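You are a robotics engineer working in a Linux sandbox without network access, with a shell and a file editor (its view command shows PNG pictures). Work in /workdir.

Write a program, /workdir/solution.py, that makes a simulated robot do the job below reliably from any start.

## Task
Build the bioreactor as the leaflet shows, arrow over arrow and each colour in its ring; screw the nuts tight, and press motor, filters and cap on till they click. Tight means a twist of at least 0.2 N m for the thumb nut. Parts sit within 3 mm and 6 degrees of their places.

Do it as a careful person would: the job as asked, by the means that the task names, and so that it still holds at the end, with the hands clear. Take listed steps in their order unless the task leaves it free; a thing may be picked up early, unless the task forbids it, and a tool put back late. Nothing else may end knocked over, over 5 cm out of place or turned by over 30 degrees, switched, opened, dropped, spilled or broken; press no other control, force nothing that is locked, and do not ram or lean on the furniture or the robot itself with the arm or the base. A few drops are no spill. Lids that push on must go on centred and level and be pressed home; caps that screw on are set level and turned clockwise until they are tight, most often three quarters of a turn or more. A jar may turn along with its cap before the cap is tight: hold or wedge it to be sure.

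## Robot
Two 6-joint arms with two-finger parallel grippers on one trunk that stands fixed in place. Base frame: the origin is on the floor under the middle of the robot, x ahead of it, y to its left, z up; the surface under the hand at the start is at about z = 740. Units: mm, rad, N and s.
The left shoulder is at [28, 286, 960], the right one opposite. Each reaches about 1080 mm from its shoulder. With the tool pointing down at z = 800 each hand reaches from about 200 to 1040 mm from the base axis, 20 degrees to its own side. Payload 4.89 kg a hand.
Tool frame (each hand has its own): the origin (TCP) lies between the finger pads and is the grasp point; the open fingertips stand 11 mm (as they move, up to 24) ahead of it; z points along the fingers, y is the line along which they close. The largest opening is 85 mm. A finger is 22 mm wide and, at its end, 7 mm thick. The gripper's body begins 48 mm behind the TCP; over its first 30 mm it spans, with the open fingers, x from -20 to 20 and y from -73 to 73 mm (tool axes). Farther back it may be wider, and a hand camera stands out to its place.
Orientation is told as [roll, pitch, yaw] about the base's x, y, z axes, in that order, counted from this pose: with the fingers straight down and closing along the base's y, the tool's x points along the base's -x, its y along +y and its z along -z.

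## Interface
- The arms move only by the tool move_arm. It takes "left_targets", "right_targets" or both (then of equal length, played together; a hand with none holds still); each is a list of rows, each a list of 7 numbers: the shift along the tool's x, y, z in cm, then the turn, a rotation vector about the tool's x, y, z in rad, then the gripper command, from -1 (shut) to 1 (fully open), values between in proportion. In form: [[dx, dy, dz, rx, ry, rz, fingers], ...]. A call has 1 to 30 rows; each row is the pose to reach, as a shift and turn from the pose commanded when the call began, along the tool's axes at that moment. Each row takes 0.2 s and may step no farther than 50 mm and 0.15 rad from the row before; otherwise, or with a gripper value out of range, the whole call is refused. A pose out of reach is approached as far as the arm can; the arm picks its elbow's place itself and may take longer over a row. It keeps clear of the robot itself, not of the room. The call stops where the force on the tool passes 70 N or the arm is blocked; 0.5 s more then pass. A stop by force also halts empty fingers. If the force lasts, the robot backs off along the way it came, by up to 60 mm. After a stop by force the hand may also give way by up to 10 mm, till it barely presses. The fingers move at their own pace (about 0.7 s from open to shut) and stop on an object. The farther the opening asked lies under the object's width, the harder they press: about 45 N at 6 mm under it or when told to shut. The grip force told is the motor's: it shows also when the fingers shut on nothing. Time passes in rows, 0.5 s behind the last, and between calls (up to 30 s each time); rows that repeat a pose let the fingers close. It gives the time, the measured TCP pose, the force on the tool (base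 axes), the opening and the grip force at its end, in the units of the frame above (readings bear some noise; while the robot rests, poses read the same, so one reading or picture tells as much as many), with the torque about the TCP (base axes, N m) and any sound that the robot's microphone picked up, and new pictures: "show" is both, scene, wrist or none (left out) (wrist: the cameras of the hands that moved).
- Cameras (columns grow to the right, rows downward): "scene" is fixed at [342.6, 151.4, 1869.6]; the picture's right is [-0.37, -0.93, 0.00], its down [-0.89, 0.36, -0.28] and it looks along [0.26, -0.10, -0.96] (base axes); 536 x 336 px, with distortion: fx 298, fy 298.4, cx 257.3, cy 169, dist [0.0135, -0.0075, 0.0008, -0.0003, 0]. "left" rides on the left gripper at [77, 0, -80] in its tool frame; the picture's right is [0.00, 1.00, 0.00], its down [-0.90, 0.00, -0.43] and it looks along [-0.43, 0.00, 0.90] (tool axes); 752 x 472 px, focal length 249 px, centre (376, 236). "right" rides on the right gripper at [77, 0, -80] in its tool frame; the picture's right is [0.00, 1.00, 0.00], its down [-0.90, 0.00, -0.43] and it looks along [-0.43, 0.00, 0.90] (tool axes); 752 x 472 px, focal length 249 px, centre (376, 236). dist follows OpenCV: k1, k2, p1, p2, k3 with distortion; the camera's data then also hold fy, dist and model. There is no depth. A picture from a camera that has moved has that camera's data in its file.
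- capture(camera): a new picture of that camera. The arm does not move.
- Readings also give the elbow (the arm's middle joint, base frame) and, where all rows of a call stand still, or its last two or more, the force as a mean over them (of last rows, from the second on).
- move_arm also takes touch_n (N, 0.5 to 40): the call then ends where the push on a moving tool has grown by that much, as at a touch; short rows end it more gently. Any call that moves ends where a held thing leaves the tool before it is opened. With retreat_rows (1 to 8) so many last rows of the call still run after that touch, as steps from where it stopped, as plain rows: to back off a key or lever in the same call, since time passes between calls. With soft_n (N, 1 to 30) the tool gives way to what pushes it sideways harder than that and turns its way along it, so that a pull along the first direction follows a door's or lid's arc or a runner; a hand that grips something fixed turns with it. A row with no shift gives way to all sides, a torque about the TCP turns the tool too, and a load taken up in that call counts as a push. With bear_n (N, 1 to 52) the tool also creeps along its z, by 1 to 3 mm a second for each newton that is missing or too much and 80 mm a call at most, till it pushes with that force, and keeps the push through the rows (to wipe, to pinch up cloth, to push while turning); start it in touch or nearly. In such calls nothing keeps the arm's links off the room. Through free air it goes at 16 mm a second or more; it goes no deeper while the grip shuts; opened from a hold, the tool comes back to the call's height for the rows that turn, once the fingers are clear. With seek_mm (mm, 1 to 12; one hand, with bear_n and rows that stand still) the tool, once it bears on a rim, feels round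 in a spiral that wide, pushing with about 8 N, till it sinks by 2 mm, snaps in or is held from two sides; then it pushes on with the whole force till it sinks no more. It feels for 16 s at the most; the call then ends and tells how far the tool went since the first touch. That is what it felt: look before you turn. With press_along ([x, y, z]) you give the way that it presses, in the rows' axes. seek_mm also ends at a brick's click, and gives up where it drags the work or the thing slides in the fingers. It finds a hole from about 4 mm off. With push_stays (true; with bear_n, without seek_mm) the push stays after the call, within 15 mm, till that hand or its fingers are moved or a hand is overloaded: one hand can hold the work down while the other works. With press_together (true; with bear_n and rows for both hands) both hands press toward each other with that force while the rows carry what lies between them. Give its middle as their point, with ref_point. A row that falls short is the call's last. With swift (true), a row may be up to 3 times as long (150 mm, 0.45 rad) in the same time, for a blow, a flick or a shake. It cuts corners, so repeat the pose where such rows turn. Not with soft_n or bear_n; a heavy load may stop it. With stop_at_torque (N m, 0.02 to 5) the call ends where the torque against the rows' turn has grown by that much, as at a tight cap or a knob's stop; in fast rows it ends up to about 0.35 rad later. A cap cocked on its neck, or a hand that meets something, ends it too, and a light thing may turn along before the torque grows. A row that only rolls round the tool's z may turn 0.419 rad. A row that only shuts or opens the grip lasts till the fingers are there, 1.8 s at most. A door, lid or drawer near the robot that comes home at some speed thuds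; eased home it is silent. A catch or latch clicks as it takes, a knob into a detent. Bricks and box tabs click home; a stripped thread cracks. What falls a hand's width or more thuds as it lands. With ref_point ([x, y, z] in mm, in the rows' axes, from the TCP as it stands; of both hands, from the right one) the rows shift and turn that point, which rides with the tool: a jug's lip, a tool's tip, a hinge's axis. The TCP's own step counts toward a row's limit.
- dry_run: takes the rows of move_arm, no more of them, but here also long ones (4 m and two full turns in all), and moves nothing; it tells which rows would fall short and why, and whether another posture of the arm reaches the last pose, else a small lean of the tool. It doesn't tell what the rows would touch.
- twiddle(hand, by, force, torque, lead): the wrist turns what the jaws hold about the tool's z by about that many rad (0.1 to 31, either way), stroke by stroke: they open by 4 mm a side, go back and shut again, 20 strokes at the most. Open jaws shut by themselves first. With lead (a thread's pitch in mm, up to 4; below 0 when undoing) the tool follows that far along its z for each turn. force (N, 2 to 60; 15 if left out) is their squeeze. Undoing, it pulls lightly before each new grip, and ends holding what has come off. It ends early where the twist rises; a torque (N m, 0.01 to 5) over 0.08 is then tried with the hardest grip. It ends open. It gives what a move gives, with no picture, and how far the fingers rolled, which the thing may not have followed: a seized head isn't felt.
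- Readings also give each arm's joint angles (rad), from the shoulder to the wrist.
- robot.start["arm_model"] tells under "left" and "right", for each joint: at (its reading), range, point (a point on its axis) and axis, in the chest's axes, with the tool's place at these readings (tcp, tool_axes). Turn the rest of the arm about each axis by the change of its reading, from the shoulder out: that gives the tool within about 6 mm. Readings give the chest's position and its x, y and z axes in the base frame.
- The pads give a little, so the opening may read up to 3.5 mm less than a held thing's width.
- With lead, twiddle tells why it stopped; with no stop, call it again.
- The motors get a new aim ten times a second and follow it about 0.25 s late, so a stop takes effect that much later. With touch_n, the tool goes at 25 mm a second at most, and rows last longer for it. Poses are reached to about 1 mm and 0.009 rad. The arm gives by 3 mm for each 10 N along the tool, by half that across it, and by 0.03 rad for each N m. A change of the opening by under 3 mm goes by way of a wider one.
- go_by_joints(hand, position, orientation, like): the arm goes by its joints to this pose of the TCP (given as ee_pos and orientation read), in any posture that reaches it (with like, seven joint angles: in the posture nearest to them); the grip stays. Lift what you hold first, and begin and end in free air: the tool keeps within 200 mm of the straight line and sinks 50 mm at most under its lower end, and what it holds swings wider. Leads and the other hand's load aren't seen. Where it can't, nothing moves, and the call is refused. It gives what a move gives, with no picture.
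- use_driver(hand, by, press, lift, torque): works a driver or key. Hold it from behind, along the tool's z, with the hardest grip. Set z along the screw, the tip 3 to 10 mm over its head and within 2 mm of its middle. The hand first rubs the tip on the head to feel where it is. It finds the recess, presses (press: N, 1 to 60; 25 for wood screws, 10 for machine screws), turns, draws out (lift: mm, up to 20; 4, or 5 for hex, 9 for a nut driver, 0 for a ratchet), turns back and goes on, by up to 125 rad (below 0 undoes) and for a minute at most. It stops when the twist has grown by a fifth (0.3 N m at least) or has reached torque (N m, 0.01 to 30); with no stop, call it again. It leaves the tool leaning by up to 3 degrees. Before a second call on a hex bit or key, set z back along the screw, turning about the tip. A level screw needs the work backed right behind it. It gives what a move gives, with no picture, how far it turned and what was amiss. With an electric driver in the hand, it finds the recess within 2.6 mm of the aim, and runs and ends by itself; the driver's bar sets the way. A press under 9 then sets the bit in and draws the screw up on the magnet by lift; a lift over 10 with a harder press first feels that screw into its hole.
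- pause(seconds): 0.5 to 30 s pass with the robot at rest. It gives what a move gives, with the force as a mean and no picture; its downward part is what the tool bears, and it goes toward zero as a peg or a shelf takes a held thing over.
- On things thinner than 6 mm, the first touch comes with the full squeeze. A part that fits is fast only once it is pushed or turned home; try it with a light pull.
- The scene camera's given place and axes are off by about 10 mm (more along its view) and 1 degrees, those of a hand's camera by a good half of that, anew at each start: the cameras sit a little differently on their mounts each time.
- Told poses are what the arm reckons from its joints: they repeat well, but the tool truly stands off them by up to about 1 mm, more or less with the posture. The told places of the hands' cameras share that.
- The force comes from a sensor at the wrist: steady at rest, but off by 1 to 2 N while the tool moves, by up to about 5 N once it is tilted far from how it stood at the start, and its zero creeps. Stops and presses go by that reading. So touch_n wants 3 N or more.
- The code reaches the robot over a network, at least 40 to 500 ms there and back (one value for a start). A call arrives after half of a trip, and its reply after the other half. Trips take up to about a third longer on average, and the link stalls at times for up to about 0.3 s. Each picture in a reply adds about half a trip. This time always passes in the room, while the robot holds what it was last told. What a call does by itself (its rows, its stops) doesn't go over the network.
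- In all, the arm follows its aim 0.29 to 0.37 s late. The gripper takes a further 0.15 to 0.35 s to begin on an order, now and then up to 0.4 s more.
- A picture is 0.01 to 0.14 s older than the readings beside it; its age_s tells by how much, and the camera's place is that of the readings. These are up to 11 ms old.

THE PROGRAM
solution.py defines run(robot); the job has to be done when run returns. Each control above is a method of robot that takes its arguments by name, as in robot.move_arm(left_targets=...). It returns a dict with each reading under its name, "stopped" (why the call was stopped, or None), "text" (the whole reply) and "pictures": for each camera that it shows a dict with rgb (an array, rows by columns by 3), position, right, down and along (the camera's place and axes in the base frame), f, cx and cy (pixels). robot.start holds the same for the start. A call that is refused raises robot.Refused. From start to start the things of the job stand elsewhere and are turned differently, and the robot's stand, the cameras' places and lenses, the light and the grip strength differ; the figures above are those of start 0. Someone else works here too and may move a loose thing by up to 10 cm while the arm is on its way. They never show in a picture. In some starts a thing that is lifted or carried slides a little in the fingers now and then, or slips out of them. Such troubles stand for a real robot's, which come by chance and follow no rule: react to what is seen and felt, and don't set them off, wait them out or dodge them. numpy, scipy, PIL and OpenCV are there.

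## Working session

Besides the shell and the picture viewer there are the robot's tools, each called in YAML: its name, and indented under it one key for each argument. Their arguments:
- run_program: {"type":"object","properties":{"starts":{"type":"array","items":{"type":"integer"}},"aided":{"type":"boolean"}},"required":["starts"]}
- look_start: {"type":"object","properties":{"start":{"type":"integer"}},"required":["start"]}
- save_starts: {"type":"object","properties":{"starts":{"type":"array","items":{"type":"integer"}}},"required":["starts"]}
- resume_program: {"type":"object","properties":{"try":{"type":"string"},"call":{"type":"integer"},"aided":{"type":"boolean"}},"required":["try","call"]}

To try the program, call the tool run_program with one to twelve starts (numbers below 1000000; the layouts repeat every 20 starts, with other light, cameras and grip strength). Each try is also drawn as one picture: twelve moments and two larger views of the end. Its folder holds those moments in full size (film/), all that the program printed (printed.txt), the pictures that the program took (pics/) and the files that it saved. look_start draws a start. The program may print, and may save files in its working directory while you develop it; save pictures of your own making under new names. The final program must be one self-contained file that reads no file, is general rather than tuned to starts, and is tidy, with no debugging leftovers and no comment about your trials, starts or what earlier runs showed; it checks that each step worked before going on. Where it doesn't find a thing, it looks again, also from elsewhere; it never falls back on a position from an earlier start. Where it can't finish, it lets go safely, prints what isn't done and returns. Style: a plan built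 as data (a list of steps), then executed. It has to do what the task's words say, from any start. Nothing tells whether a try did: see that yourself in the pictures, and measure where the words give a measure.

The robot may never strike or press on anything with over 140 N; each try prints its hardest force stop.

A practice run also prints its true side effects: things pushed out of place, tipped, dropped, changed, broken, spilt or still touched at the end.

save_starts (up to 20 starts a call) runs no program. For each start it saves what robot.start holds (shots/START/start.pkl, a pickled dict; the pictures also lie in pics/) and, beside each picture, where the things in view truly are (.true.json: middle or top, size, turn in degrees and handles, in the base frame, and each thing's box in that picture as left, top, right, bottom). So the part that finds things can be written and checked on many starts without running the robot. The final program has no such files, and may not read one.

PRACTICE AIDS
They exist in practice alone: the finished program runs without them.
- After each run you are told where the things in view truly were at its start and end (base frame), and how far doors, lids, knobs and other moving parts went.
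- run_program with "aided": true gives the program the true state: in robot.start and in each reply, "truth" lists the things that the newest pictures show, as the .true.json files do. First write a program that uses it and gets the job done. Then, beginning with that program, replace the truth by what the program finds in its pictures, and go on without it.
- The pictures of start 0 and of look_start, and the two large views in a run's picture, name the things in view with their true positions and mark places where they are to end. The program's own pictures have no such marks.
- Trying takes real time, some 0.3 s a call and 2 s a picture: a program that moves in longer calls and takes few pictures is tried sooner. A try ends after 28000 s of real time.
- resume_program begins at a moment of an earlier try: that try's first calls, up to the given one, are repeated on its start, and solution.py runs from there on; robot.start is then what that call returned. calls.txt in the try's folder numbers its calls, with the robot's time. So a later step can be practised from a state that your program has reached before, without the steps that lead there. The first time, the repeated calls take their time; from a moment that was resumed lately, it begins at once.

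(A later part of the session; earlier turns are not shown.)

```bash
cd /workdir && ls runs && ./lg 013_start5 "STATE" | cut -c1-260 | head -150
```

```text
002_start1
003_start0
004_start0
005_start0
006_start0
006_start1
006_start2
006_start3
006_start4
006_start5
006_start6
006_start7
006_start8
006_start9
007_start0
008_start0
009_start0
010_start0
011_start0
012_start0
013_start1
013_start2
013_start5
 >> STATE 13 head plate cpu 15 wall 68
 >> step head plate left 0.5 pitch 0
#14 l P n=17 [-17.1,-30.97,22.18,0,0,0.36,0.32] -> t=66.2 p=[742.4,205.3,818.8] o=[0.002,0.0,-0.18] F=[0.8,0.8,0.2] Tz=0.0 w=56.3 g=0.0
 >> refit head plate 0.55 [ 0.44 -0.03 -0.13] 0.0008
#15 l P touch_n=5 n=9 [-0.06,-0.13,4.29,0,0,0,0.32] -> t=68.9 p=[743.2,203.9,775.9] o=[0.002,-0.002,-0.18] F=[0.2,0.7,0.7] Tz=0.01 w=56.3 g=0.0
 >> refit head plate 0.47 [ 0.69 -0.14 -0.26] 0.001
#16 l n=1 [0,0,0,0,0,0,-1.0] -> t=71.4 p=[743.1,204.0,775.8] o=[0.002,-0.002,-0.187] F=[0.4,0.5,-0.4] Tz=-0.05 w=43.1 g=38.6
#17 l n=3 [0,0,-2.5,0,0,0,-1.0] -> t=72.8 p=[743.3,203.8,800.9] o=[0.002,0.0,-0.185] F=[0.5,0.7,-4.2] Tz=-0.02 w=43.1 g=38.7
#18 l P n=15 [-1.39,-23.53,-12.87,0,0,0.01,-1.0] -> t=76.7 p=[713.8,-30.3,929.7] o=[-0.002,0.002,-0.192] F=[0.4,0.4,-3.9] Tz=0.0 w=43.1 g=38.7
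 >> in hand 0.47 0.62 [ 0.06 -0.04 -0.2 ] [-0.003 -0.003 -0.015]
 >> refit stand 0.75 [ 1.04 0.4 -0.01] -0.0046
#19 l P n=2 [-0.09,0.07,0.98,0,0,0.02,-1.0] -> t=79.2 p=[715.3,-29.4,920.0] o=[-0.002,0.002,-0.213] F=[0.3,0.2,-3.9] Tz=0.0 w=43.1 g=38.9
 >> in hand 0.64 0.64 [ 0.01 0.01 -0.03] [ 0.001 -0. -0. ]
 >> refit stand 0.76 [-0.1 0. -0.01] 0.0004
#20 l touch_n=5 n=19 [0.04,-0.04,3.12,0,0,0,-1.0] -> t=85.1 p=[714.4,-29.6,892.5] o=[0.0,0.0,-0.211] F=[0.3,1.1,-1.8] Tz=0.01 w=43.1 g=38.3 STOP=19 touch
 >> lowered [-0.33 0.17 -0.43]
#21 l n=1 [0,0,0,0,0,0,0.18] -> t=86.5 p=[714.6,-29.7,892.5] o=[0.0,-0.002,-0.208] F=[0.5,0.1,-0.1] Tz=-0.01 w=49.6 g=0.0
#22 l P n=6 [-0.01,0,-5.5,0,0,0,0.18] -> t=88.5 p=[714.2,-29.8,947.2] o=[0.0,-0.002,-0.208] F=[0.2,0.5,-0.5] Tz=-0.02 w=49.6 g=0.2
 >> refit stand 0.8 [-0.3 -0.1 -0.01] -0.0006
 >> refit head plate 0.55 [-0.37 -0.01 -0. ] 0.0081
 >> STATE 22 stirrer cpu 18 wall 113
 >> step stirrer right 3.4 pitch 0
#24 r P n=21 [-34.3,48.12,13.46,0,0,-0.34,-0.04] -> t=99.5 p=[859.8,-143.6,924.9] o=[0.004,-0.002,0.17] F=[-0.4,0.3,-0.1] Tz=0.01 w=40.9 g=0.0
 >> refit stirrer 0.68 [ 0.31 -0.21 0.01] 0.1745
#25 r P touch_n=5 n=13 [0.04,0.01,5.81,0,0,0,-0.04] -> t=103.0 p=[859.7,-143.9,866.6] o=[-0.003,0.005,0.178] F=[-0.2,-0.2,0.3] Tz=0.0 w=40.9 g=0.1
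 >> refit stirrer 0.63 [ 0.34 -0.2 0.03] 0.1745
#26 r n=1 [0,0,0,0,0,0,-1.0] -> t=104.8 p=[859.8,-143.8,866.9] o=[-0.003,0.003,0.178] F=[-0.2,0.0,0.8] Tz=0.0 w=30.0 g=38.7
#27 r n=3 [0.01,-0.01,-2.5,0,0,0,-1.0] -> t=106.2 p=[859.5,-143.7,891.2] o=[-0.003,0.005,0.178] F=[0.1,-0.1,-1.0] Tz=0.0 w=30.0 g=38.8
#28 r P n=14 [12.39,13.75,-13.31,0,0,-0.16,-1.0] -> t=109.8 p=[712.9,-29.4,1024.6] o=[-0.007,0.002,0.335] F=[0.2,0.3,-0.7] Tz=0.01 w=30.0 g=38.6
 >> in hand 0.67 0.68 [-0.09 -0.05 0.36] [-0.006 -0.004 -0.001]
 >> refit head plate 0.72 [ 0.25 0.15 -0.08] 0.0024
#29 r P n=2 [-0.11,-0.05,0.91,0,0,0,-1.0] -> t=111.7 p=[714.3,-29.9,1015.1] o=[-0.002,0.009,0.344] F=[-0.8,0.4,-0.5] Tz=0.01 w=30.0 g=38.7
 >> in hand 0.66 0.66 [-0.26 -0.07 0.63] [-0.004 -0.003 -0. ]
 >> refit head plate 0.7 [ 0.13 -0.14 -0.08] 0.0006
#30 r touch_n=5 n=30 [-0.09,0.03,10.04,0,0,0,-1.0] -> t=119.1 p=[714.5,-30.1,914.9] o=[-0.002,-0.002,0.337] F=[-0.2,-0.1,-0.5] Tz=0.02 w=30.0 g=39.0
#31 r touch_n=5 n=6 [0,0,0.72,0,0,0,-1.0] -> t=121.1 p=[714.5,-29.7,910.9] o=[-0.004,-0.002,0.337] F=[0.1,0.2,1.2] Tz=0.02 w=30.0 g=39.1 STOP=6 touch
 >> lowered [ 0.3 0.08 -0.48]
#32 r n=1 [0,0,0,0,0,0,-0.15] -> t=122.9 p=[714.6,-29.8,910.9] o=[-0.004,-0.002,0.337] F=[0.0,0.2,0.7] Tz=0.01 w=35.6 g=0.2
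#33 r P n=6 [-0.01,-0.02,-5.5,0,0,0,-0.15] -> t=124.9 p=[714.2,-30.3,965.6] o=[-0.004,-0.002,0.337] F=[-0.6,-0.1,-0.3] Tz=0.0 w=35.6 g=0.0
 >> refit head plate 0.73 [-0.25 -0.45 -0.1 ] 0.001
 >> refit stirrer 0.78 [ 0.11 -0.15 0. ] -0.0
 >> STATE 33 sampling pipe cpu 20 wall 157
 >> step sampling pipe right 7.6 pitch 0
#34 r P n=14 [6.13,-38.24,3.29,0,0,1.2,-0.34] -> t=129.0 p=[782.6,-410.9,933.3] o=[-0.007,0.006,-0.861] F=[-0.4,0.4,0.8] Tz=0.0 w=27.7 g=0.0
 >> refit sampling pipe 0.79 [ 0.46 -0.28 -0. ] 0.6981
#35 r P touch_n=5 n=12 [-0.15,0.04,5.52,-0.01,-0.01,0,-0.34] -> t=132.2 p=[783.4,-411.3,877.8] o=[0.005,0.004,-0.86] F=[-0.3,0.6,0.7] Tz=0.01 w=27.7 g=0.0
 >> refit sampling pipe 0.72 [ 0.3 -0.58 -0.01] 0.6981
#36 r n=1 [0,0,0,0,0,0,-1.0] -> t=134.0 p=[783.4,-411.3,878.1] o=[0.005,0.002,-0.86] F=[-0.3,0.3,0.7] Tz=0.02 w=16.0 g=38.2
#37 r n=10 [0.02,0.04,-8.6,0,0,0,-1.0] -> t=136.7 p=[783.3,-411.4,963.4] o=[0.005,0.004,-0.86] F=[-0.1,-0.7,-0.6] Tz=-0.04 w=16.0 g=39.2
#38 r P n=19 [29.85,20.8,-2.09,0,0,-0.32,-1.0] -> t=141.5 p=[745.5,-49.7,985.5] o=[0.003,0.0,-0.534] F=[0.2,-0.1,0.2] Tz=0.01 w=16.0 g=38.5
 >> in hand 0.77 0.84 [-2.46 -0.05 3.88] [-0.003 -0.058 0. ]
 >> refit head plate 0.74 [ 0.19 0.57 -0.1 ] -0.0011
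#39 r P n=2 [-0.04,0.09,0.81,0,0,0,-1.0] -> t=143.3 p=[746.1,-48.9,977.8] o=[0.003,0.0,-0.534] F=[-0.1,0.0,0.4] Tz=0.0 w=16.0 g=38.7
 >> in hand 0.76 0.85 [-1.01 -0.06 1.34] [-0.002 -0.031 -0. ]
 >> refit head plate 0.75 [ 0.11 0.07 -0.11] 0.0005
#40 r touch_n=5 n=30 [-0.03,-0.01,8.08,0,0,0,-1.0] -> t=150.7 p=[747.2,-49.2,897.9] o=[0.009,0.009,-0.543] F=[-0.2,0.0,3.2] Tz=0.01 w=16.0 g=38.5
#41 r touch_n=5 n=1 [0,0,0.12,0,0,0,-1.0] -> t=151.7 p=[747.2,-49.1,897.9] o=[0.009,0.009,-0.543] F=[-0.5,-0.2,4.9] Tz=0.01 w=16.0 g=39.0
 >> lowered [ 0.78 -0.13 -1.41]
#42 r n=1 [0,0,0,0,0,0,-0.48] -> t=153.4 p=[747.1,-49.2,897.9] o=[0.009,0.009,-0.543] F=[0.2,0.0,0.7] Tz=0.01 w=22.4 g=0.1
#43 r P n=6 [0.05,0.05,-5.5,0,0,0,-0.48] -> t=155.4 p=[746.6,-48.8,950.1] o=[0.009,0.009,-0.543] F=[-0.2,0.1,0.3] Tz=-0.03 w=22.4 g=0.0
 >> refit head plate 0.74 [ 0.04 -0.24 -0.09] 0.0
 >> refit sampling pipe 0.78 [-0.51 0.59 -0. ] -0.0
 >> STATE 43 sparger cpu 22 wall 198
 >> step sparger right 7.3 pitch 0
#44 r P n=15 [-17.8,-31.69,1.16,0.01,0,-1.6,-0.34] -> t=159.7 p=[735.9,-412.1,935.4] o=[0.0,0.002,1.061] F=[0.0,0.6,0.6] Tz=0.0 w=28.3 g=0.0
 >> refit sparger 0.64 [-0.18 0.02 -0. ] 2.618
#45 r P touch_n=5 n=13 [0.02,0.09,5.73,0,0,0,-0.34] -> t=163.2 p=[735.1,-411.7,877.9] o=[0.0,0.002,1.06] F=[0.0,-0.6,0.7] Tz=0.03 w=28.3 g=0.0
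 >> refit sparger 0.58 [-0.01 0.28 -0. ] 2.618
#46 r n=1 [0,0,0,0,0,0,-1.0] -> t=164.9 p=[735.1,-411.7,878.0] o=[0.0,0.002,1.06] F=[0.0,-0.4,0.7] Tz=0.02 w=16.0 g=38.6
#47 r n=11 [0.02,0,-9.8,0,0,0,-1.0] -> t=167.9 p=[734.3,-411.5,976.4] o=[0.0,0.002,1.06] F=[-0.2,0.0,0.5] Tz=-0.01 w=16.0 g=38.9
#48 r P n=20 [-35.64,22.22,-2.26,0,0,-0.5,-1.0] -> t=172.9 p=[714.1,8.1,998.0] o=[-0.004,0.004,1.557] F=[0.0,0.6,-0.2] Tz=0.01 w=16.0 g=39.2
 >> in hand 0.7 0.81 [-2.11 -0.04 2.41] [ 0.003 -0.031 -0. ]
 >> refit head plate 0.81 [ 0.14 0.07 -0.1 ] -0.0008
#49 r P n=2 [0,-0.08,0.88,0,0,0,-1.0] -> t=174.7 p=[714.8,7.9,989.4] o=[-0.004,0.004,1.557] F=[0.1,0.0,0.4] Tz=0.0 w=16.0 g=38.7
 >> in hand 0.66 0.78 [-1.38 -0.01 1.56] [ 0.003 -0.044 0. ]
 >> refit head plate 0.79 [ 0.08 0.15 -0.11] 0.0003
#50 r touch_n=5 n=30 [-0.07,0.02,8.92,0,0,0,-1.0] -> t=182.1 p=[715.1,8.4,900.5] o=[0.005,0.0,1.557] F=[0.1,0.4,0.1] Tz=0.0 w=16.0 g=38.6
#51 r touch_n=5 n=4 [0,0,0.48,0,0,0,-1.0] -> t=183.7 p=[715.1,8.3,897.9] o=[0.004,0.0,1.557] F=[-0.5,-0.6,4.2] Tz=0.01 w=16.0 g=39.0
 >> lowered [ 0.13 0.06 -1.2 ]
#52 r n=1 [0,0,0,0,0,0,-0.48] -> t=185.5 p=[715.1,8.4,897.9] o=[0.005,0.0,1.557] F=[-0.1,0.3,0.2] Tz=0.01 w=22.4 g=0.0
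#53 r P n=6 [0,0.03,-5.5,0,0,0,-0.48] -> t=187.5 p=[714.7,8.5,950.2] o=[0.005,0.0,1.557] F=[-0.1,-0.1,-0.1] Tz=-0.02 w=22.4 g=0.0
 >> refit head plate 0.79 [-0.43 0.17 -0.1 ] 0.0001
 >> refit sparger 0.71 [ 0.19 -0.57 -0. ] 0.0
 >> STATE 53 condenser cpu 24 wall 232
 >> step condenser right 2.0 pitch 0
#54 r P n=17 [36.41,-7.28,-1.41,0,0,1.72,-0.25] -> t=192.2 p=[782.9,-356.8,963.3] o=[0.0,0.005,-0.159] F=[-0.1,-0.1,0.8] Tz=-0.01 w=32.5 g=0.1
 >> refit condenser 0.8 [ 0.37 -0.42 -0. ] 1.3963
#55 r P touch_n=5 n=13 [-0.04,-0.02,5.94,0,0,0,-0.25] -> t=195.7 p=[783.1,-356.3,904.0] o=[-0.002,-0.004,-0.157] F=[-0.5,-0.5,0.8] Tz=0.01 w=32.5 g=0.0
 >> refit condenser 0.76 [ 1.1 -0.14 0. ] 1.3963
#56 r n=1 [0,0,0,0,0,0,-1.0] -> t=197.2 p=[783.1,-356.3,904.1] o=[-0.002,-0.004,-0.157] F=[-0.4,-0.2,0.7] Tz=0.01 w=19.9 g=38.8
#57 r n=3 [-0.01,-0.01,-3.0,0,0,0,-1.0] -> t=198.6 p=[783.5,-356.7,933.6] o=[-0.002,-0.004,-0.157] F=[-0.4,0.3,-0.1] Tz=0.0 w=19.9 g=38.5
#58 r P n=17 [9.04,33.54,-2.35,0,0,-0.67,-1.0] -> t=203.0 p=[748.2,-11.1,957.7] o=[0.002,-0.012,0.51] F=[-0.2,0.5,-0.1] Tz=0.01 w=19.9 g=38.8
 >> in hand 0.65 0.7 [-1.64 0.01 2.36] [-0.004 0.023 -0. ]
 >> refit head plate 0.77 [ 0.27 0.03 -0.05] 0.0007
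#59 r P n=3 [0.13,0.06,1.06,0,0.01,-0.01,-1.0] -> t=205.1 p=[746.5,-11.9,946.7] o=[-0.005,-0.003,0.517] F=[-0.2,0.5,0.5] Tz=0.02 w=19.9 g=38.7
 >> in hand 0.69 0.71 [-2.67 0.02 0.2 ] [ 0. 0.127 -0. ]
 >> refit head plate 0.75 [ 0.14 -0.23 -0.04] -0.0011
#60 r touch_n=5 n=16 [-0.06,0.03,2.48,0,0,0,-1.0] -> t=209.7 p=[747.3,-10.7,923.9] o=[-0.002,-0.002,0.51] F=[2.8,-1.2,2.9] Tz=0.02 w=19.9 g=38.5
 >> lowered [ 0.26 0.75 -1.1 ]
#61 r n=1 [0,0,0,0,0,0,-0.39] -> t=211.0 p=[747.1,-10.8,922.6] o=[-0.002,-0.002,0.51] F=[-0.7,0.1,0.4] Tz=0.0 w=25.5 g=0.0
#62 r P n=6 [-0.01,-0.01,-5.5,0,0,0,-0.39] -> t=213.0 p=[747.1,-10.8,977.4] o=[-0.004,-0.002,0.51] F=[-0.4,0.0,0.0] Tz=-0.03 w=25.5 g=0.1
 >> refit head plate 0.77 [ 0.05 -0.11 -0.08] 0.0019
 >> refit condenser 0.6 [-0.32 0.33 -0. ] 0.0
 >> STATE 62 motor cpu 26 wall 261
 >> step motor right 1.4 pitch 0
#63 r P n=11 [15.6,7.45,12.76,0,0,-0.01,0.01] -> t=216.8 p=[574.6,-22.1,849.5] o=[0.005,0.002,0.525] F=[-0.8,0.3,0.3] Tz=-0.01 w=43.7 g=0.0
 >> refit motor 0.59 [0.35 0.41 0.02] 0.5236
#64 r P touch_n=5 n=13 [-0.1,-0.04,5.73,0,0,0,0.01] -> t=220.2 p=[575.1,-22.0,792.2] o=[-0.001,-0.003,0.524] F=[0.2,0.0,0.8] Tz=0.02 w=43.7 g=0.1
 >> refit motor 0.55 [0.61 0.61 0.02] 0.5236
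#65 r n=1 [0,0,0,0,0,0,-1.0] -> t=222.6 p=[575.0,-22.0,792.3] o=[-0.001,-0.003,0.524] F=[-0.1,-0.3,1.3] Tz=0.02 w=31.6 g=38.8
#66 r n=3 [-0.01,0,-2.5,0,0,0,-1.0] -> t=224.0 p=[575.6,-22.5,816.6] o=[-0.002,-0.003,0.525] F=[-0.3,0.3,-1.1] Tz=-0.01 w=31.6 g=39.1
#67 r P n=14 [-11.63,-7.63,-16.3,0,0,0.19,-1.0] -> t=227.8 p=[713.9,-30.2,980.2] o=[-0.005,0.0,0.339] F=[0.2,0.0,-1.4] Tz=0.02 w=31.6 g=39.1
 >> in hand 0.59 0.66 [-0.02 0.22 0.17] [-0.004 0.02 0.001]
 >> refit head plate 0.72 [-0.16 0. -0.07] 0.0003
 >> refit stirrer 0.6 [ 0.06 -0.17 -0. ] -0.0
#68 r P n=2 [0.01,-0.01,0.92,0,0,0,-1.0] -> t=229.7 p=[713.9,-29.7,971.1] o=[0.002,-0.006,0.339] F=[-0.5,-0.3,-0.2] Tz=0.01 w=31.6 g=38.7
 >> in hand 0.58 0.63 [-0.33 0.23 0.44] [-0.006 0.011 0.001]
 >> refit head plate 0.74 [-0.01 0.23 -0.09] -0.0007
 >> refit stirrer 0.58 [0.01 0.09 0. ] -0.0
#69 r touch_n=5 n=15 [0.03,-0.03,2.08,0,0,0,-1.0] -> t=234.1 p=[714.2,-30.3,954.5] o=[0.002,-0.006,0.339] F=[-0.3,0.5,-0.9] Tz=0.02 w=31.6 g=39.1 STOP=15 touch ['heard: snap']
 >> lowered [ 0.38 -0.26 0.55]
#70 r bear_n=12 n=6 [0,0,0,0,0,0,-1.0] -> t=236.0 p=[714.2,-30.0,954.3] o=[0.0,-0.009,0.338] F=[-0.7,1.5,10.6] Tz=0.01 w=31.6 g=38.8
#71 r bear_n=20 n=6 [0,0,0,0,0,0,-1.0] -> t=238.0 p=[714.2,-29.9,954.3] o=[0.0,-0.011,0.331] F=[-2.2,0.6,18.5] Tz=0.05 w=31.6 g=38.6
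#72 r bear_n=30 n=6 [0,0,0,0,0,0,-1.0] -> t=240.0 p=[714.3,-29.7,953.2] o=[0.0,-0.011,0.331] F=[-4.0,-0.2,26.9] Tz=0.05 w=31.6 g=38.6
#73 r bear_n=40 n=6 [0,0,0,0,0,0,-1.0] -> t=242.0 p=[714.9,-29.4,940.4] o=[-0.002,-0.012,0.331] F=[-1.2,-0.4,29.5] Tz=0.06 w=31.1 g=38.9
 >> PRINT motor: the motor did not click
#74 r n=17 [13.13,5.28,12.15,0,0.01,-0.19,-1.0] -> t=246.9 p=[572.7,-23.5,802.8] o=[0.0,0.005,0.524] F=[0.1,0.0,-0.8] Tz=0.03 w=31.6 g=39.0 ['heard: pop']
#75 r n=5 [-0.28,0.02,-1.44,0,-0.01,0,-1.0] -> t=248.7 p=[574.6,-22.0,817.1] o=[0.005,0.0,0.524] F=[-0.2,0.4,-0.5] Tz=0.02 w=31.6 g=38.7
#76 r touch_n=5 n=17 [-0.04,-0.03,2.88,0.01,0,0,-1.0] -> t=252.9 p=[575.3,-21.5,788.9] o=[0.0,-0.005,0.523] F=[-0.6,-0.4,-1.3] Tz=0.01 w=31.6 g=38.8
 >> lowered [ 0.24 0.43 -3.3 ]
#77 r n=1 [0,0,0,0,0,0,-0.12] -> t=254.7 p=[575.3,-21.5,788.7] o=[0.0,-0.005,0.523] F=[0.0,0.1,0.4] Tz=0.0 w=37.5 g=0.0
#78 r P n=6 [-0.03,0,-5.5,0,0,0,-0.12] -> t=256.7 p=[575.0,-21.9,843.6] o=[0.0,-0.005,0.523] F=[-0.1,-0.7,-0.3] Tz=-0.02 w=37.5 g=0.1
 >> STATE 78 survey cpu 29 wall 316
 >> confirm motor 0.19 [0.1 0.8 0. ]
 >> locate motor [(0.15), (0.66)] [585. -15.3 740. ] 0
 >> STATE 91 motor cpu 32 wall 358
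 >> step motor right 1.4 pitch 0
#93 r P n=22 [-5.05,56.16,21.11,0,-0.01,-0.52,0.01] -> t=312.5 p=[586.1,-16.1,847.2] o=[-0.003,0.001,0.345] F=[0.3,-0.1,0.5] Tz=0.0 w=43.1 g=0.1
 >> refit motor 0.58 [0.11 0.09 0.01] 0.3491
#94 r P touch_n=5 n=12 [0.06,0.14,5.5,0,0,0,0.01] -> t=315.8 p=[585.1,-15.3,792.0] o=[-0.004,0.004,0.354] F=[-0.2,0.3,0.8] Tz=0.01 w=43.1 g=0.1
 >> refit motor 0.51 [0. 0.17 0.04] 0.3491
#95 r n=1 [0,0,0,0,0,0,-1.0] -> t=317.9 p=[585.0,-15.4,792.2] o=[0.0,0.0,0.354] F=[0.0,0.0,0.8] Tz=0.01 w=31.9 g=38.4
#96 r n=3 [0,0,-2.5,0,0,0,-1.0] -> t=319.3 p=[585.0,-15.5,817.1] o=[0.0,0.0,0.354] F=[0.1,0.0,-2.0] Tz=-0.02 w=31.9 g=38.1
#97 r P n=13 [-11.54,-5.83,-16.26,0,0,0.01,-1.0] -> t=322.8 p=[713.4,-29.6,980.1] o=[-0.007,0.005,0.337] F=[-0.3,0.2,-1.0] Tz=0.01 w=31.9 g=38.0
 >> in hand 0.56 0.7 [0.42 0.27 0.07] [0.003 0.013 0. ]
 >> refit head plate 0.73 [ 0.45 0.4 -0.07] -0.0091
 >> refit stirrer 0.39 [-0.37 0.33 -0. ] -0.0
#98 r P n=2 [-0.05,-0.02,0.94,-0.01,-0.01,0,-1.0] -> t=324.7 p=[714.1,-30.0,975.4] o=[-0.002,-0.019,0.337] F=[-0.1,-0.7,8.8] Tz=0.0 w=31.9 g=38.2
 >> in hand 0.68 0.67 [-0.16 0.06 0.19] [0.001 0.002 0.001]
 >> refit head plate 0.75 [ 0.08 0.04 -0.06] 0.0002
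```

View /workdir/start0/pics/000_scene.png

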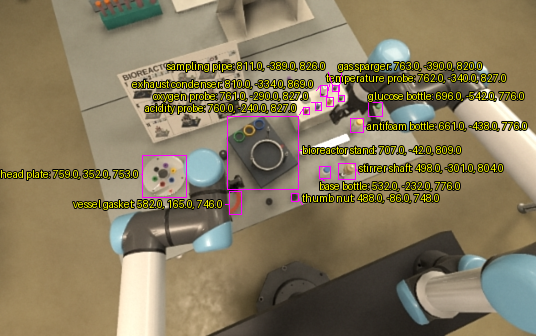

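```bash
cd /workdir && ./lg 013_start5 "#98 r" | cut -c1-240 | head -70; cat runs/013_start5/printed.txt | tail -30; ls runs/013_start5
```

```text
#98 r P n=2 [-0.05,-0.02,0.94,-0.01,-0.01,0,-1.0] -> t=324.7 p=[714.1,-30.0,975.4] o=[-0.002,-0.019,0.337] F=[-0.1,-0.7,8.8] Tz=0.0 w=31.9 g=38.2
 >> in hand 0.68 0.67 [-0.16 0.06 0.19] [0.001 0.002 0.001]
 >> refit head plate 0.75 [ 0.08 0.04 -0.06] 0.0002
 >> refit stirrer 0.39 [-0.22 0.18 -0. ] -0.0
#99 r touch_n=5 n=16 [0.06,0.07,2.48,0,0.01,0,-1.0] -> t=326.6 p=[713.8,-30.1,974.1] o=[-0.004,-0.012,0.337] F=[0.4,0.5,-0.8] Tz=0.0 w=31.9 g=38.0 STOP=3 touch
 >> lowered [ 0.07 -0.65 20.42]
#100 r bear_n=8 seek_mm=3 n=1 [0,0,0,0,0,0,-1.0] -> t=344.0 p=[711.0,-28.3,969.8] o=[-0.009,0.009,0.389] F=[-1.8,-1.6,5.6] Tz=-0.03 w=31.9 g=37.5 ['the right tool went since the first touch: [-2.3, 1.4, -3.4]']
 >> sought [-2.73 1.15 16.12]
#101 r P n=2 [0.01,-0.01,-0.99,0,0,0,-1.0] -> t=345.2 p=[711.1,-27.3,975.6] o=[-0.003,0.003,0.372] F=[-0.3,0.0,-1.5] Tz=-0.03 w=31.9 g=38.0
 >> in hand 0.34 0.62 [ 0.67 0.03 -0.91] [ 0.004 -0.1 0.001]
 >> refit head plate 0.75 [-0.04 -0.39 -0.07] 0.0021
 >> refit stirrer 0.41 [ 0.12 -0.13 -0. ] 0.0
#102 r P n=2 [-0.37,-0.36,0.6,-0.01,0.09,0.04,-1.0] -> t=347.1 p=[715.6,-29.3,971.1] o=[0.002,0.093,0.335] F=[-2.3,0.5,0.6] Tz=0.01 w=31.9 g=38.5
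 >> in hand 0.65 0.64 [-0.07 -0.02 0.02] [ 0. -0.002 -0. ]
 >> refit head plate 0.71 [ 0.18 -0.05 -0.06] -0.0007
 >> refit stirrer 0.37 [ 0.19 -0.21 -0. ] 0.0
#103 r touch_n=5 n=16 [-0.25,-0.05,2.19,0,0,0,-1.0] -> t=349.1 p=[715.7,-29.6,970.3] o=[0.002,0.094,0.335] F=[-3.0,0.4,1.1] Tz=-0.01 w=31.9 g=38.2 STOP=3 touch
 >> lowered [-0.49 0.02 17.78]
#104 r bear_n=8 seek_mm=3 n=1 [0,0,0,0,0,0,-1.0] -> t=366.4 p=[717.3,-30.4,970.0] o=[0.012,0.096,0.321] F=[-7.7,4.2,6.8] Tz=0.0 w=31.9 g=38.0 ['the right tool went since the first touch: [1.4, -0.7, -0.2]']
 >> sought [ 1.11 -0.78 17.48]
#105 r P n=2 [0.08,0.01,-0.85,0,0,0,-1.0] -> t=367.6 p=[719.7,-32.5,974.8] o=[0.0,0.094,0.33] F=[-0.4,0.0,-1.3] Tz=0.0 w=31.9 g=37.8
 >> in hand 0.54 0.64 [-0.42 -0. 0.23] [0.005 0.026 0. ]
 >> refit head plate 0.69 [-0.14 0.28 -0.06] -0.0001
 >> refit stirrer 0.41 [-0.05 0.44 0. ] -0.0
#106 r P n=2 [0.18,0.46,0.55,0,0,-0.01,-1.0] -> t=369.6 p=[715.9,-29.3,969.9] o=[0.002,0.082,0.339] F=[-0.2,-0.4,0.3] Tz=-0.01 w=31.9 g=38.4
 >> in hand 0.54 0.63 [-0.3 0.07 0.18] [-0.005 0.031 -0. ]
 >> refit head plate 0.73 [ 0.23 -0.3 -0.06] 0.0002
 >> refit stirrer 0.36 [ 0.02 -0.17 -0. ] -0.0
#107 r touch_n=5 n=15 [-0.2,-0.02,2.07,0,0.01,0,-1.0] -> t=371.6 p=[716.1,-29.2,969.9] o=[0.003,0.089,0.339] F=[0.0,0.0,0.9] Tz=0.0 w=31.9 g=38.2 STOP=3 touch
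 >> lowered [-0.14 0.18 17.5 ]
#108 r bear_n=8 seek_mm=3 n=1 [0,0,0,0,0,0,-1.0] -> t=388.9 p=[717.4,-31.8,970.0] o=[0.009,0.094,0.327] F=[-3.3,3.4,6.3] Tz=0.0 w=31.9 g=37.8 ['the right tool went since the first touch: [1.2, -2.5, -0.1]']
 >> sought [ 1.16 -2.42 17.6 ]
#109 r P n=2 [0.08,0.01,-0.84,0,0,0,-1.0] -> t=390.1 p=[718.4,-33.1,974.8] o=[0.003,0.089,0.335] F=[0.3,0.8,-1.2] Tz=0.0 w=31.9 g=37.5
 >> PRINT motor: the motor does not go in
#110 r n=12 [10.32,6.01,16.88,0,0,-0.02,-1.0] -> t=393.5 p=[585.8,-14.7,816.5] o=[0.002,0.096,0.353] F=[-0.3,0.3,-0.7] Tz=0.01 w=31.9 g=38.0
#111 r touch_n=5 n=17 [-0.42,-0.04,2.85,0,-0.01,0,-1.0] -> t=397.7 p=[588.1,-15.2,791.5] o=[0.002,0.094,0.353] F=[-0.5,0.3,0.8] Tz=0.01 w=31.9 g=37.6 STOP=17 touch
 >> lowered [ 0.81 -0.63 0.45]
#112 r n=1 [0,0,0,0,0,0,-0.11] -> t=399.3 p=[588.0,-15.2,791.5] o=[0.002,0.094,0.361] F=[-0.1,0.0,0.8] Tz=0.01 w=38.1 g=0.0
#113 r P n=6 [0.52,0.01,-5.48,0,0,0,-0.11] -> t=401.3 p=[587.9,-15.1,846.8] o=[0.002,0.094,0.361] F=[-0.7,0.0,-0.2] Tz=0.0 w=38.1 g=0.0
 >> STATE 113 survey cpu 37 wall 546
 >> STATE 126 motor cpu 40 wall 597
 >> step motor right 1.3 pitch 0
#128 r P n=22 [-4.85,55.99,21.25,0.01,0,-0.52,0.01] -> t=456.9 p=[585.7,-17.0,848.5] o=[-0.005,0.004,0.344] F=[0.1,0.0,0.6] Tz=0.01 w=43.7 g=0.1
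 >> refit motor 0.61 [-0.14 0.13 0.01] 0.0
#129 r P touch_n=5 n=12 [0.06,0.14,5.58,0,0,0,0.01] -> t=460.1 p=[584.2,-15.7,792.3] o=[0.002,0.0,0.353] F=[-0.3,-0.2,0.5] Tz=0.0 w=43.7 g=0.0
 >> refit motor 0.48 [ 0.28 0.26 -0.01] 0.0
#130 r n=1 [0,0,0,0,0,0,-1.0] -> t=462.4 p=[584.2,-15.8,792.4] o=[0.002,0.0,0.353] F=[0.1,-0.4,1.3] Tz=0.02 w=31.9 g=39.2
#131 r n=3 [0,0,-2.5,0,0,0,-1.0] -> t=463.8 p=[584.0,-15.9,817.7] o=[0.002,0.0,0.353] F=[0.3,0.1,-1.4] Tz=-0.03 w=31.9 g=38.8
#132 r P n=13 [-11.61,-5.69,-16.16,0,0,0.01,-1.0] -> t=467.3 p=[713.6,-30.2,978.1] o=[0.003,0.0,0.335] F=[0.3,-0.2,-0.6] Tz=0.02 w=31.9 g=38.5
 >> in hand 0.61 0.65 [-0.3 0.19 0.32] [-0. 0.021 0. ]
 >> refit head plate 0.73 [ 0.55 -0.41 -0.05] -0.0083
 >> refit stirrer 0.37 [-0.14 0.23 -0. ] -0.0
#133 r P n=2 [0.03,0.06,0.8,0,0,0,-1.0] -> t=469.3 p=[713.1,-29.6,971.1] o=[0.003,0.0,0.335] F=[0.1,0.0,0.3] Tz=0.01 w=31.9 g=39.0
 >> in hand 0.61 0.63 [-0.37 0.14 0.38] [-0.002 0.014 0. ]
 >> refit head plate 0.75 [ 0.11 0.03 -0.04] 0.0002
 >> refit stirrer 0.36 [-0.18 -0.02 -0. ] -0.0
#134 r touch_n=5 n=16 [0.01,-0.01,2.2,0,0,0,-1.0] -> t=471.3 p=[713.0,-29.6,971.1] o=[0.002,-0.002,0.335] F=[-0.3,-0.2,1.7] Tz=0.01 w=31.9 g=38.4 STOP=3 touch
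 >> lowered [-0.03 0.08 17.99]
#135 r bear_n=8 seek_mm=3 n=1 [0,0,0,0,0,0,-1.0] -> t=488.6 p=[714.2,-30.4,970.9] o=[0.012,0.003,0.323] F=[-7.3,3.5,7.1] Tz=0.06 w=31.9 g=38.7 ['the right tool went since the first touch: [1.4, -0.6, -0.1]']
 >> sought [ 1.17 -0.72 17.79]
#136 r P n=2 [0,0.01,-0.82,0,0,0,-1.0] -> t=489.8 p=[717.2,-32.3,975.7] o=[0.0,-0.009,0.331] F=[0.0,0.2,-1.2] Tz=0.01 w=31.9 g=38.7
 >> in hand 0.55 0.64 [-0.24 0.15 0.14] [-0.009 0.021 0. ]
 >> refit head plate 0.72 [ 0.11 -0.08 -0.02] 0.0002
 >> refit stirrer 0.37 [ 0.29 -0.31 0. ] 0.0
#137 r P n=2 [0.29,0.33,0.56,0,0.01,0,-1.0] -> t=491.8 p=[713.5,-30.6,970.5] o=[0.003,-0.002,0.34] F=[-0.7,-1.3,1.8] Tz=0.01 w=31.9 g=38.4
 >> in hand 0.58 0.67 [-0.15 0.13 0.08] [-0.009 0.022 0. ]
 >> refit head plate 0.74 [-0.15 -0.36 -0.08] 0.0008
 >> refit stirrer 0.35 [-0.05 -0.04 -0. ] 0.0
#138 r touch_n=5 n=15 [0.03,0.01,2.08,0,0,0,-1.0] -> t=493.7 p=[713.2,-30.4,970.5] o=[0.005,-0.003,0.34] F=[0.6,-0.1,1.5] Tz=0.02 w=31.9 g=39.0 STOP=3 touch
 >> lowered [-0.03 0.07 17.49]
motor: the motor did not click
motor: the motor does not go in
motor: the motor does not go in
motor: the motor does not go in
Not done: the motor does not go in
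calls.log
calls.txt
film
film.png
pics
printed.txt
replies.pkl
solution.py
state_0013.pkl
state_0022.pkl
state_0033.pkl
state_0043.pkl
state_0053.pkl
state_0062.pkl
state_0078.pkl
state_0091.pkl
state_0113.pkl
state_0126.pkl
state_0148.pkl
state_0161.pkl
```

```bash
cd /workdir && ./lg 013_start2 "step nut" | cut -c1-250 | head -75
```

```text
 >> locate stand [(0.79)] [728.1 -10. 740. ] 0
 >> locate rack [(0.75)] [ 765.6 -329.5 740. ] 0
 >> locate leaflet [(0.68)] [908.3 253.9 740. ] 0
 >> locate head plate [(0.15), (0.72)] [738.9 266. 740. ] 0
 >> locate strip [(0.84)] [ 634.8 -314.8 740. ] 0
 >> locate vessel [(0.24), (0.79)] [544.8 364.8 740. ] 0
 >> locate gasket [(0.91)] [553.2 220.8 740. ] 0
 >> locate stirrer [(0.79)] [ 861.3 -253.2 740. ] 0
 >> locate temperature probe [(0.85)] [ 741.1 -354.9 768. ] 0
 >> locate oxygen probe [(0.77)] [ 741. -305.1 768. ] 0
 >> locate acidity probe [(0.88)] [ 741. -254.9 768. ] 0
 >> locate condenser [(0.74)] [ 789.2 -350. 832. ] 0
 >> locate sampling pipe [(0.7)] [ 789.1 -404.9 776. ] 0
 >> locate sparger [(0.63)] [ 741.4 -404.8 764. ] 0
 >> locate green bottle [(0.2), (0.74)] [ 501.9 -192.2 740. ] 0
 >> locate yellow bottle [(0.28), (0.8)] [ 626.8 -462.1 740. ] 0
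 >> locate blue bottle [(0.27), (0.77)] [495.8 49.7 740. ] 0
 >> locate motor [(0.75)] [ 550.9 -383.6 740. ] 0
 >> locate nut 1 [(0.9)] [579.1 63. 740. ] 0
 >> locate nut 2 [(0.93)] [585.5 -6. 740. ] 0
 >> locate nut 3 [(0.92)] [555.3 -56.6 740. ] 0
 >> locate cap [(0.73)] [ 554. -326.5 740. ] 0
 >> locate exhaust filter [(0.81)] [ 566.9 -265. 740. ] 0
 >> locate air filter [(0.76)] [ 495.9 -315.3 740. ] 0
 >> STATE 13 head plate cpu 13 wall 61
 >> step head plate left 0.6 pitch 0
#14 l P n=16 [-17.94,-24.7,22.17,0,0,0.45,0.32] -> t=66.4 p=[739.2,267.9,818.5] o=[0.001,0.004,-0.276] F=[0.0,-0.3,0.7] Tz=0.02 w=56.3 g=0.0
 >> refit head plate 0.13 [ 0.14 -0.44 0. ] 0.0067
 >> PRINT head plate: the head plate is not where it was
#15 l n=1 [0,0,0,0,0,0,0.32] -> t=67.8 p=[739.2,268.0,818.6] o=[0.001,0.004,-0.276] F=[-0.1,-0.6,0.6] Tz=0.01 w=56.3 g=0.1
#16 l P n=6 [0.02,0.01,-5.5,0,0,0,0.32] -> t=70.0 p=[739.5,267.8,873.5] o=[0.001,0.004,-0.276] F=[0.5,-0.2,0.3] Tz=0.0 w=56.3 g=0.1
 >> STATE 16 survey cpu 13 wall 76
 >> confirm head plate 0.15 [-0. 0.9 0. ]
 >> confirm sparger 0.43 [ 0. -0.3 -0. ]
 >> locate head plate [(0.18), (0.68)] [784.1 240.2 740. ] 0
 >> locate sparger [(0.58)] [ 741.4 -405.1 764. ] 0
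 >> STATE 30 head plate cpu 17 wall 129
 >> step head plate left 0.6 pitch 0
#31 l P n=17 [-22.09,-28.06,22.03,0,0,0.45,0.32] -> t=131.8 p=[785.9,241.8,820.0] o=[0.005,0.0,-0.274] F=[-0.2,-0.1,0.5] Tz=0.02 w=56.3 g=0.1
 >> refit head plate 0.66 [ 0.17 0.15 -0.19] -0.0014
#32 l P touch_n=5 n=10 [0.12,-0.21,4.41,0,0,0,0.32] -> t=134.9 p=[784.7,240.2,775.9] o=[-0.004,-0.002,-0.274] F=[-0.2,-0.2,0.6] Tz=0.0 w=56.3 g=0.0
 >> refit head plate 0.53 [ 0.3 0.18 -0.36] 0.0001
#33 l n=1 [0,0,0,0,0,0,-1.0] -> t=137.6 p=[784.6,240.4,775.9] o=[-0.004,-0.002,-0.274] F=[0.6,-0.3,0.3] Tz=-0.01 w=43.0 g=43.2
#34 l n=3 [0,-0.01,-2.5,0,0,0,-1.0] -> t=139.1 p=[784.0,240.5,800.9] o=[-0.004,-0.002,-0.274] F=[0.0,0.1,-4.6] Tz=0.0 w=43.0 g=42.6
#35 l P n=15 [-1.48,-25.67,-12.73,0,0,-0.2,-1.0] -> t=141.8 p=[781.5,227.1,948.2] o=[-0.007,-0.004,-0.265] F=[0.1,1.2,-1.4] Tz=0.02 w=0.0 g=34.2 STOP=9 the held thing left the tool
 >> PRINT head plate: the head plate slipped out of the fingers
#36 l n=1 [0,0,0,0,0,0,0.18] -> t=143.9 p=[781.4,226.9,950.3] o=[-0.003,-0.006,-0.267] F=[0.0,0.1,-0.4] Tz=-0.01 w=50.4 g=0.1
#37 l P n=6 [-0.03,-0.02,-5.5,0,0,0,0.18] -> t=146.0 p=[781.1,226.8,1005.0] o=[-0.003,-0.006,-0.267] F=[-0.2,0.1,-0.6] Tz=-0.01 w=50.4 g=0.0
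 >> STATE 37 survey cpu 18 wall 156
 >> confirm sparger 0.44 [-0.1 0.2 -0. ]
 >> locate sparger [(0.59)] [ 741.3 -405. 764. ] 0
 >> STATE 51 head plate cpu 21 wall 206
 >> step head plate left 0.6 pitch 0
#52 l P n=17 [-21.9,-28.21,22.05,0,0,0.43,0.32] -> t=206.1 p=[785.3,240.3,820.1] o=[-0.003,-0.004,-0.255] F=[0.0,0.2,0.3] Tz=0.01 w=56.3 g=0.0
 >> refit head plate 0.64 [ 0.74 0.23 -0.17] -0.0004
#53 l P touch_n=5 n=10 [0.03,0.02,4.42,0,0,0,0.32] -> t=209.2 p=[785.2,240.0,776.3] o=[0.005,0.0,-0.255] F=[0.2,0.0,0.4] Tz=0.02 w=56.3 g=0.1
 >> refit head plate 0.55 [ 0.44 0.06 -0.38] 0.001
#54 l n=1 [0,0,0,0,0,0,-1.0] -> t=211.9 p=[785.2,240.2,776.3] o=[0.004,0.0,-0.256] F=[0.0,-0.1,0.4] Tz=0.04 w=43.0 g=43.1
#55 l n=3 [0,0.01,-2.5,0,0,0,-1.0] -> t=213.4 p=[784.9,240.2,801.3] o=[0.004,0.0,-0.255] F=[0.6,-0.1,-4.5] Tz=-0.04 w=43.0 g=42.6
#56 l P n=15 [-0.85,-25.56,-12.94,0,0,-0.18,-1.0] -> t=217.5 p=[729.1,-9.7,930.3] o=[-0.004,0.002,-0.075] F=[0.1,0.2,-3.8] Tz=0.01 w=43.0 g=42.6
 >> in hand 0.63 0.64 [ 0.07 -0.09 -0.02] [-0.003 -0. -0.005]
 >> refit stand 0.78 [ 0.75 -0.32 0. ] 0.0002
#57 l P n=2 [-0.03,-0.03,0.96,-0.01,0,0,-1.0] -> t=220.3 p=[729.6,-9.9,921.5] o=[0.007,0.002,-0.075] F=[0.3,0.0,-3.5] Tz=0.02 w=43.0 g=42.0
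 >> in hand 0.63 0.65 [ 0.05 -0.08 -0.03] [-0.003 0. -0.005]
 >> refit stand 0.7 [-0.47 0.53 -0.02] -0.0
#58 l touch_n=5 n=19 [0.07,0.01,3.12,0,0,0,-1.0] -> t=226.4 p=[729.2,-9.7,893.2] o=[0.003,0.002,-0.077] F=[0.1,0.3,-2.2] Tz=-0.07 w=43.0 g=42.7 STOP=19 touch
 >> lowered [ 0.35 -0.16 -0.46]
#59 l n=1 [0,0,0,0,0,0,0.18] -> t=228.4 p=[729.2,-9.8,893.2] o=[0.014,0.002,-0.077] F=[0.8,0.6,0.3] Tz=0.0 w=50.0 g=0.1
#60 l P n=6 [0.01,0.08,-5.5,0,0,0,0.18] -> t=230.6 p=[728.7,-9.7,947.6] o=[0.014,0.002,-0.077] F=[0.5,-0.1,-0.9] Tz=0.0 w=50.0 g=0.1
 >> refit stand 0.69 [ 0.28 0.2 -0.02] -0.0018
 >> refit head plate 0.61 [-0.1 -0.36 -0. ] 0.0044
 >> STATE 60 stirrer cpu 25 wall 241
 >> step stirrer right 3.3 pitch 0
#61 l n=23 [33.19,54.73,-10.41,0.01,0,-0.25,1.0] -> t=236.8 p=[437.8,560.3,1056.4] o=[-0.007,-0.002,0.178] F=[0.1,-0.7,0.2] Tz=0.0 w=84.7 g=0.1
#62 r P n=20 [-36.31,37.38,13.58,0,0,-0.17,-0.04] -> t=241.9 p=[861.5,-254.0,924.4] o=[0.002,-0.002,-0.005] F=[-0.3,0.4,-0.2] Tz=-0.02 w=40.9 g=0.1
```

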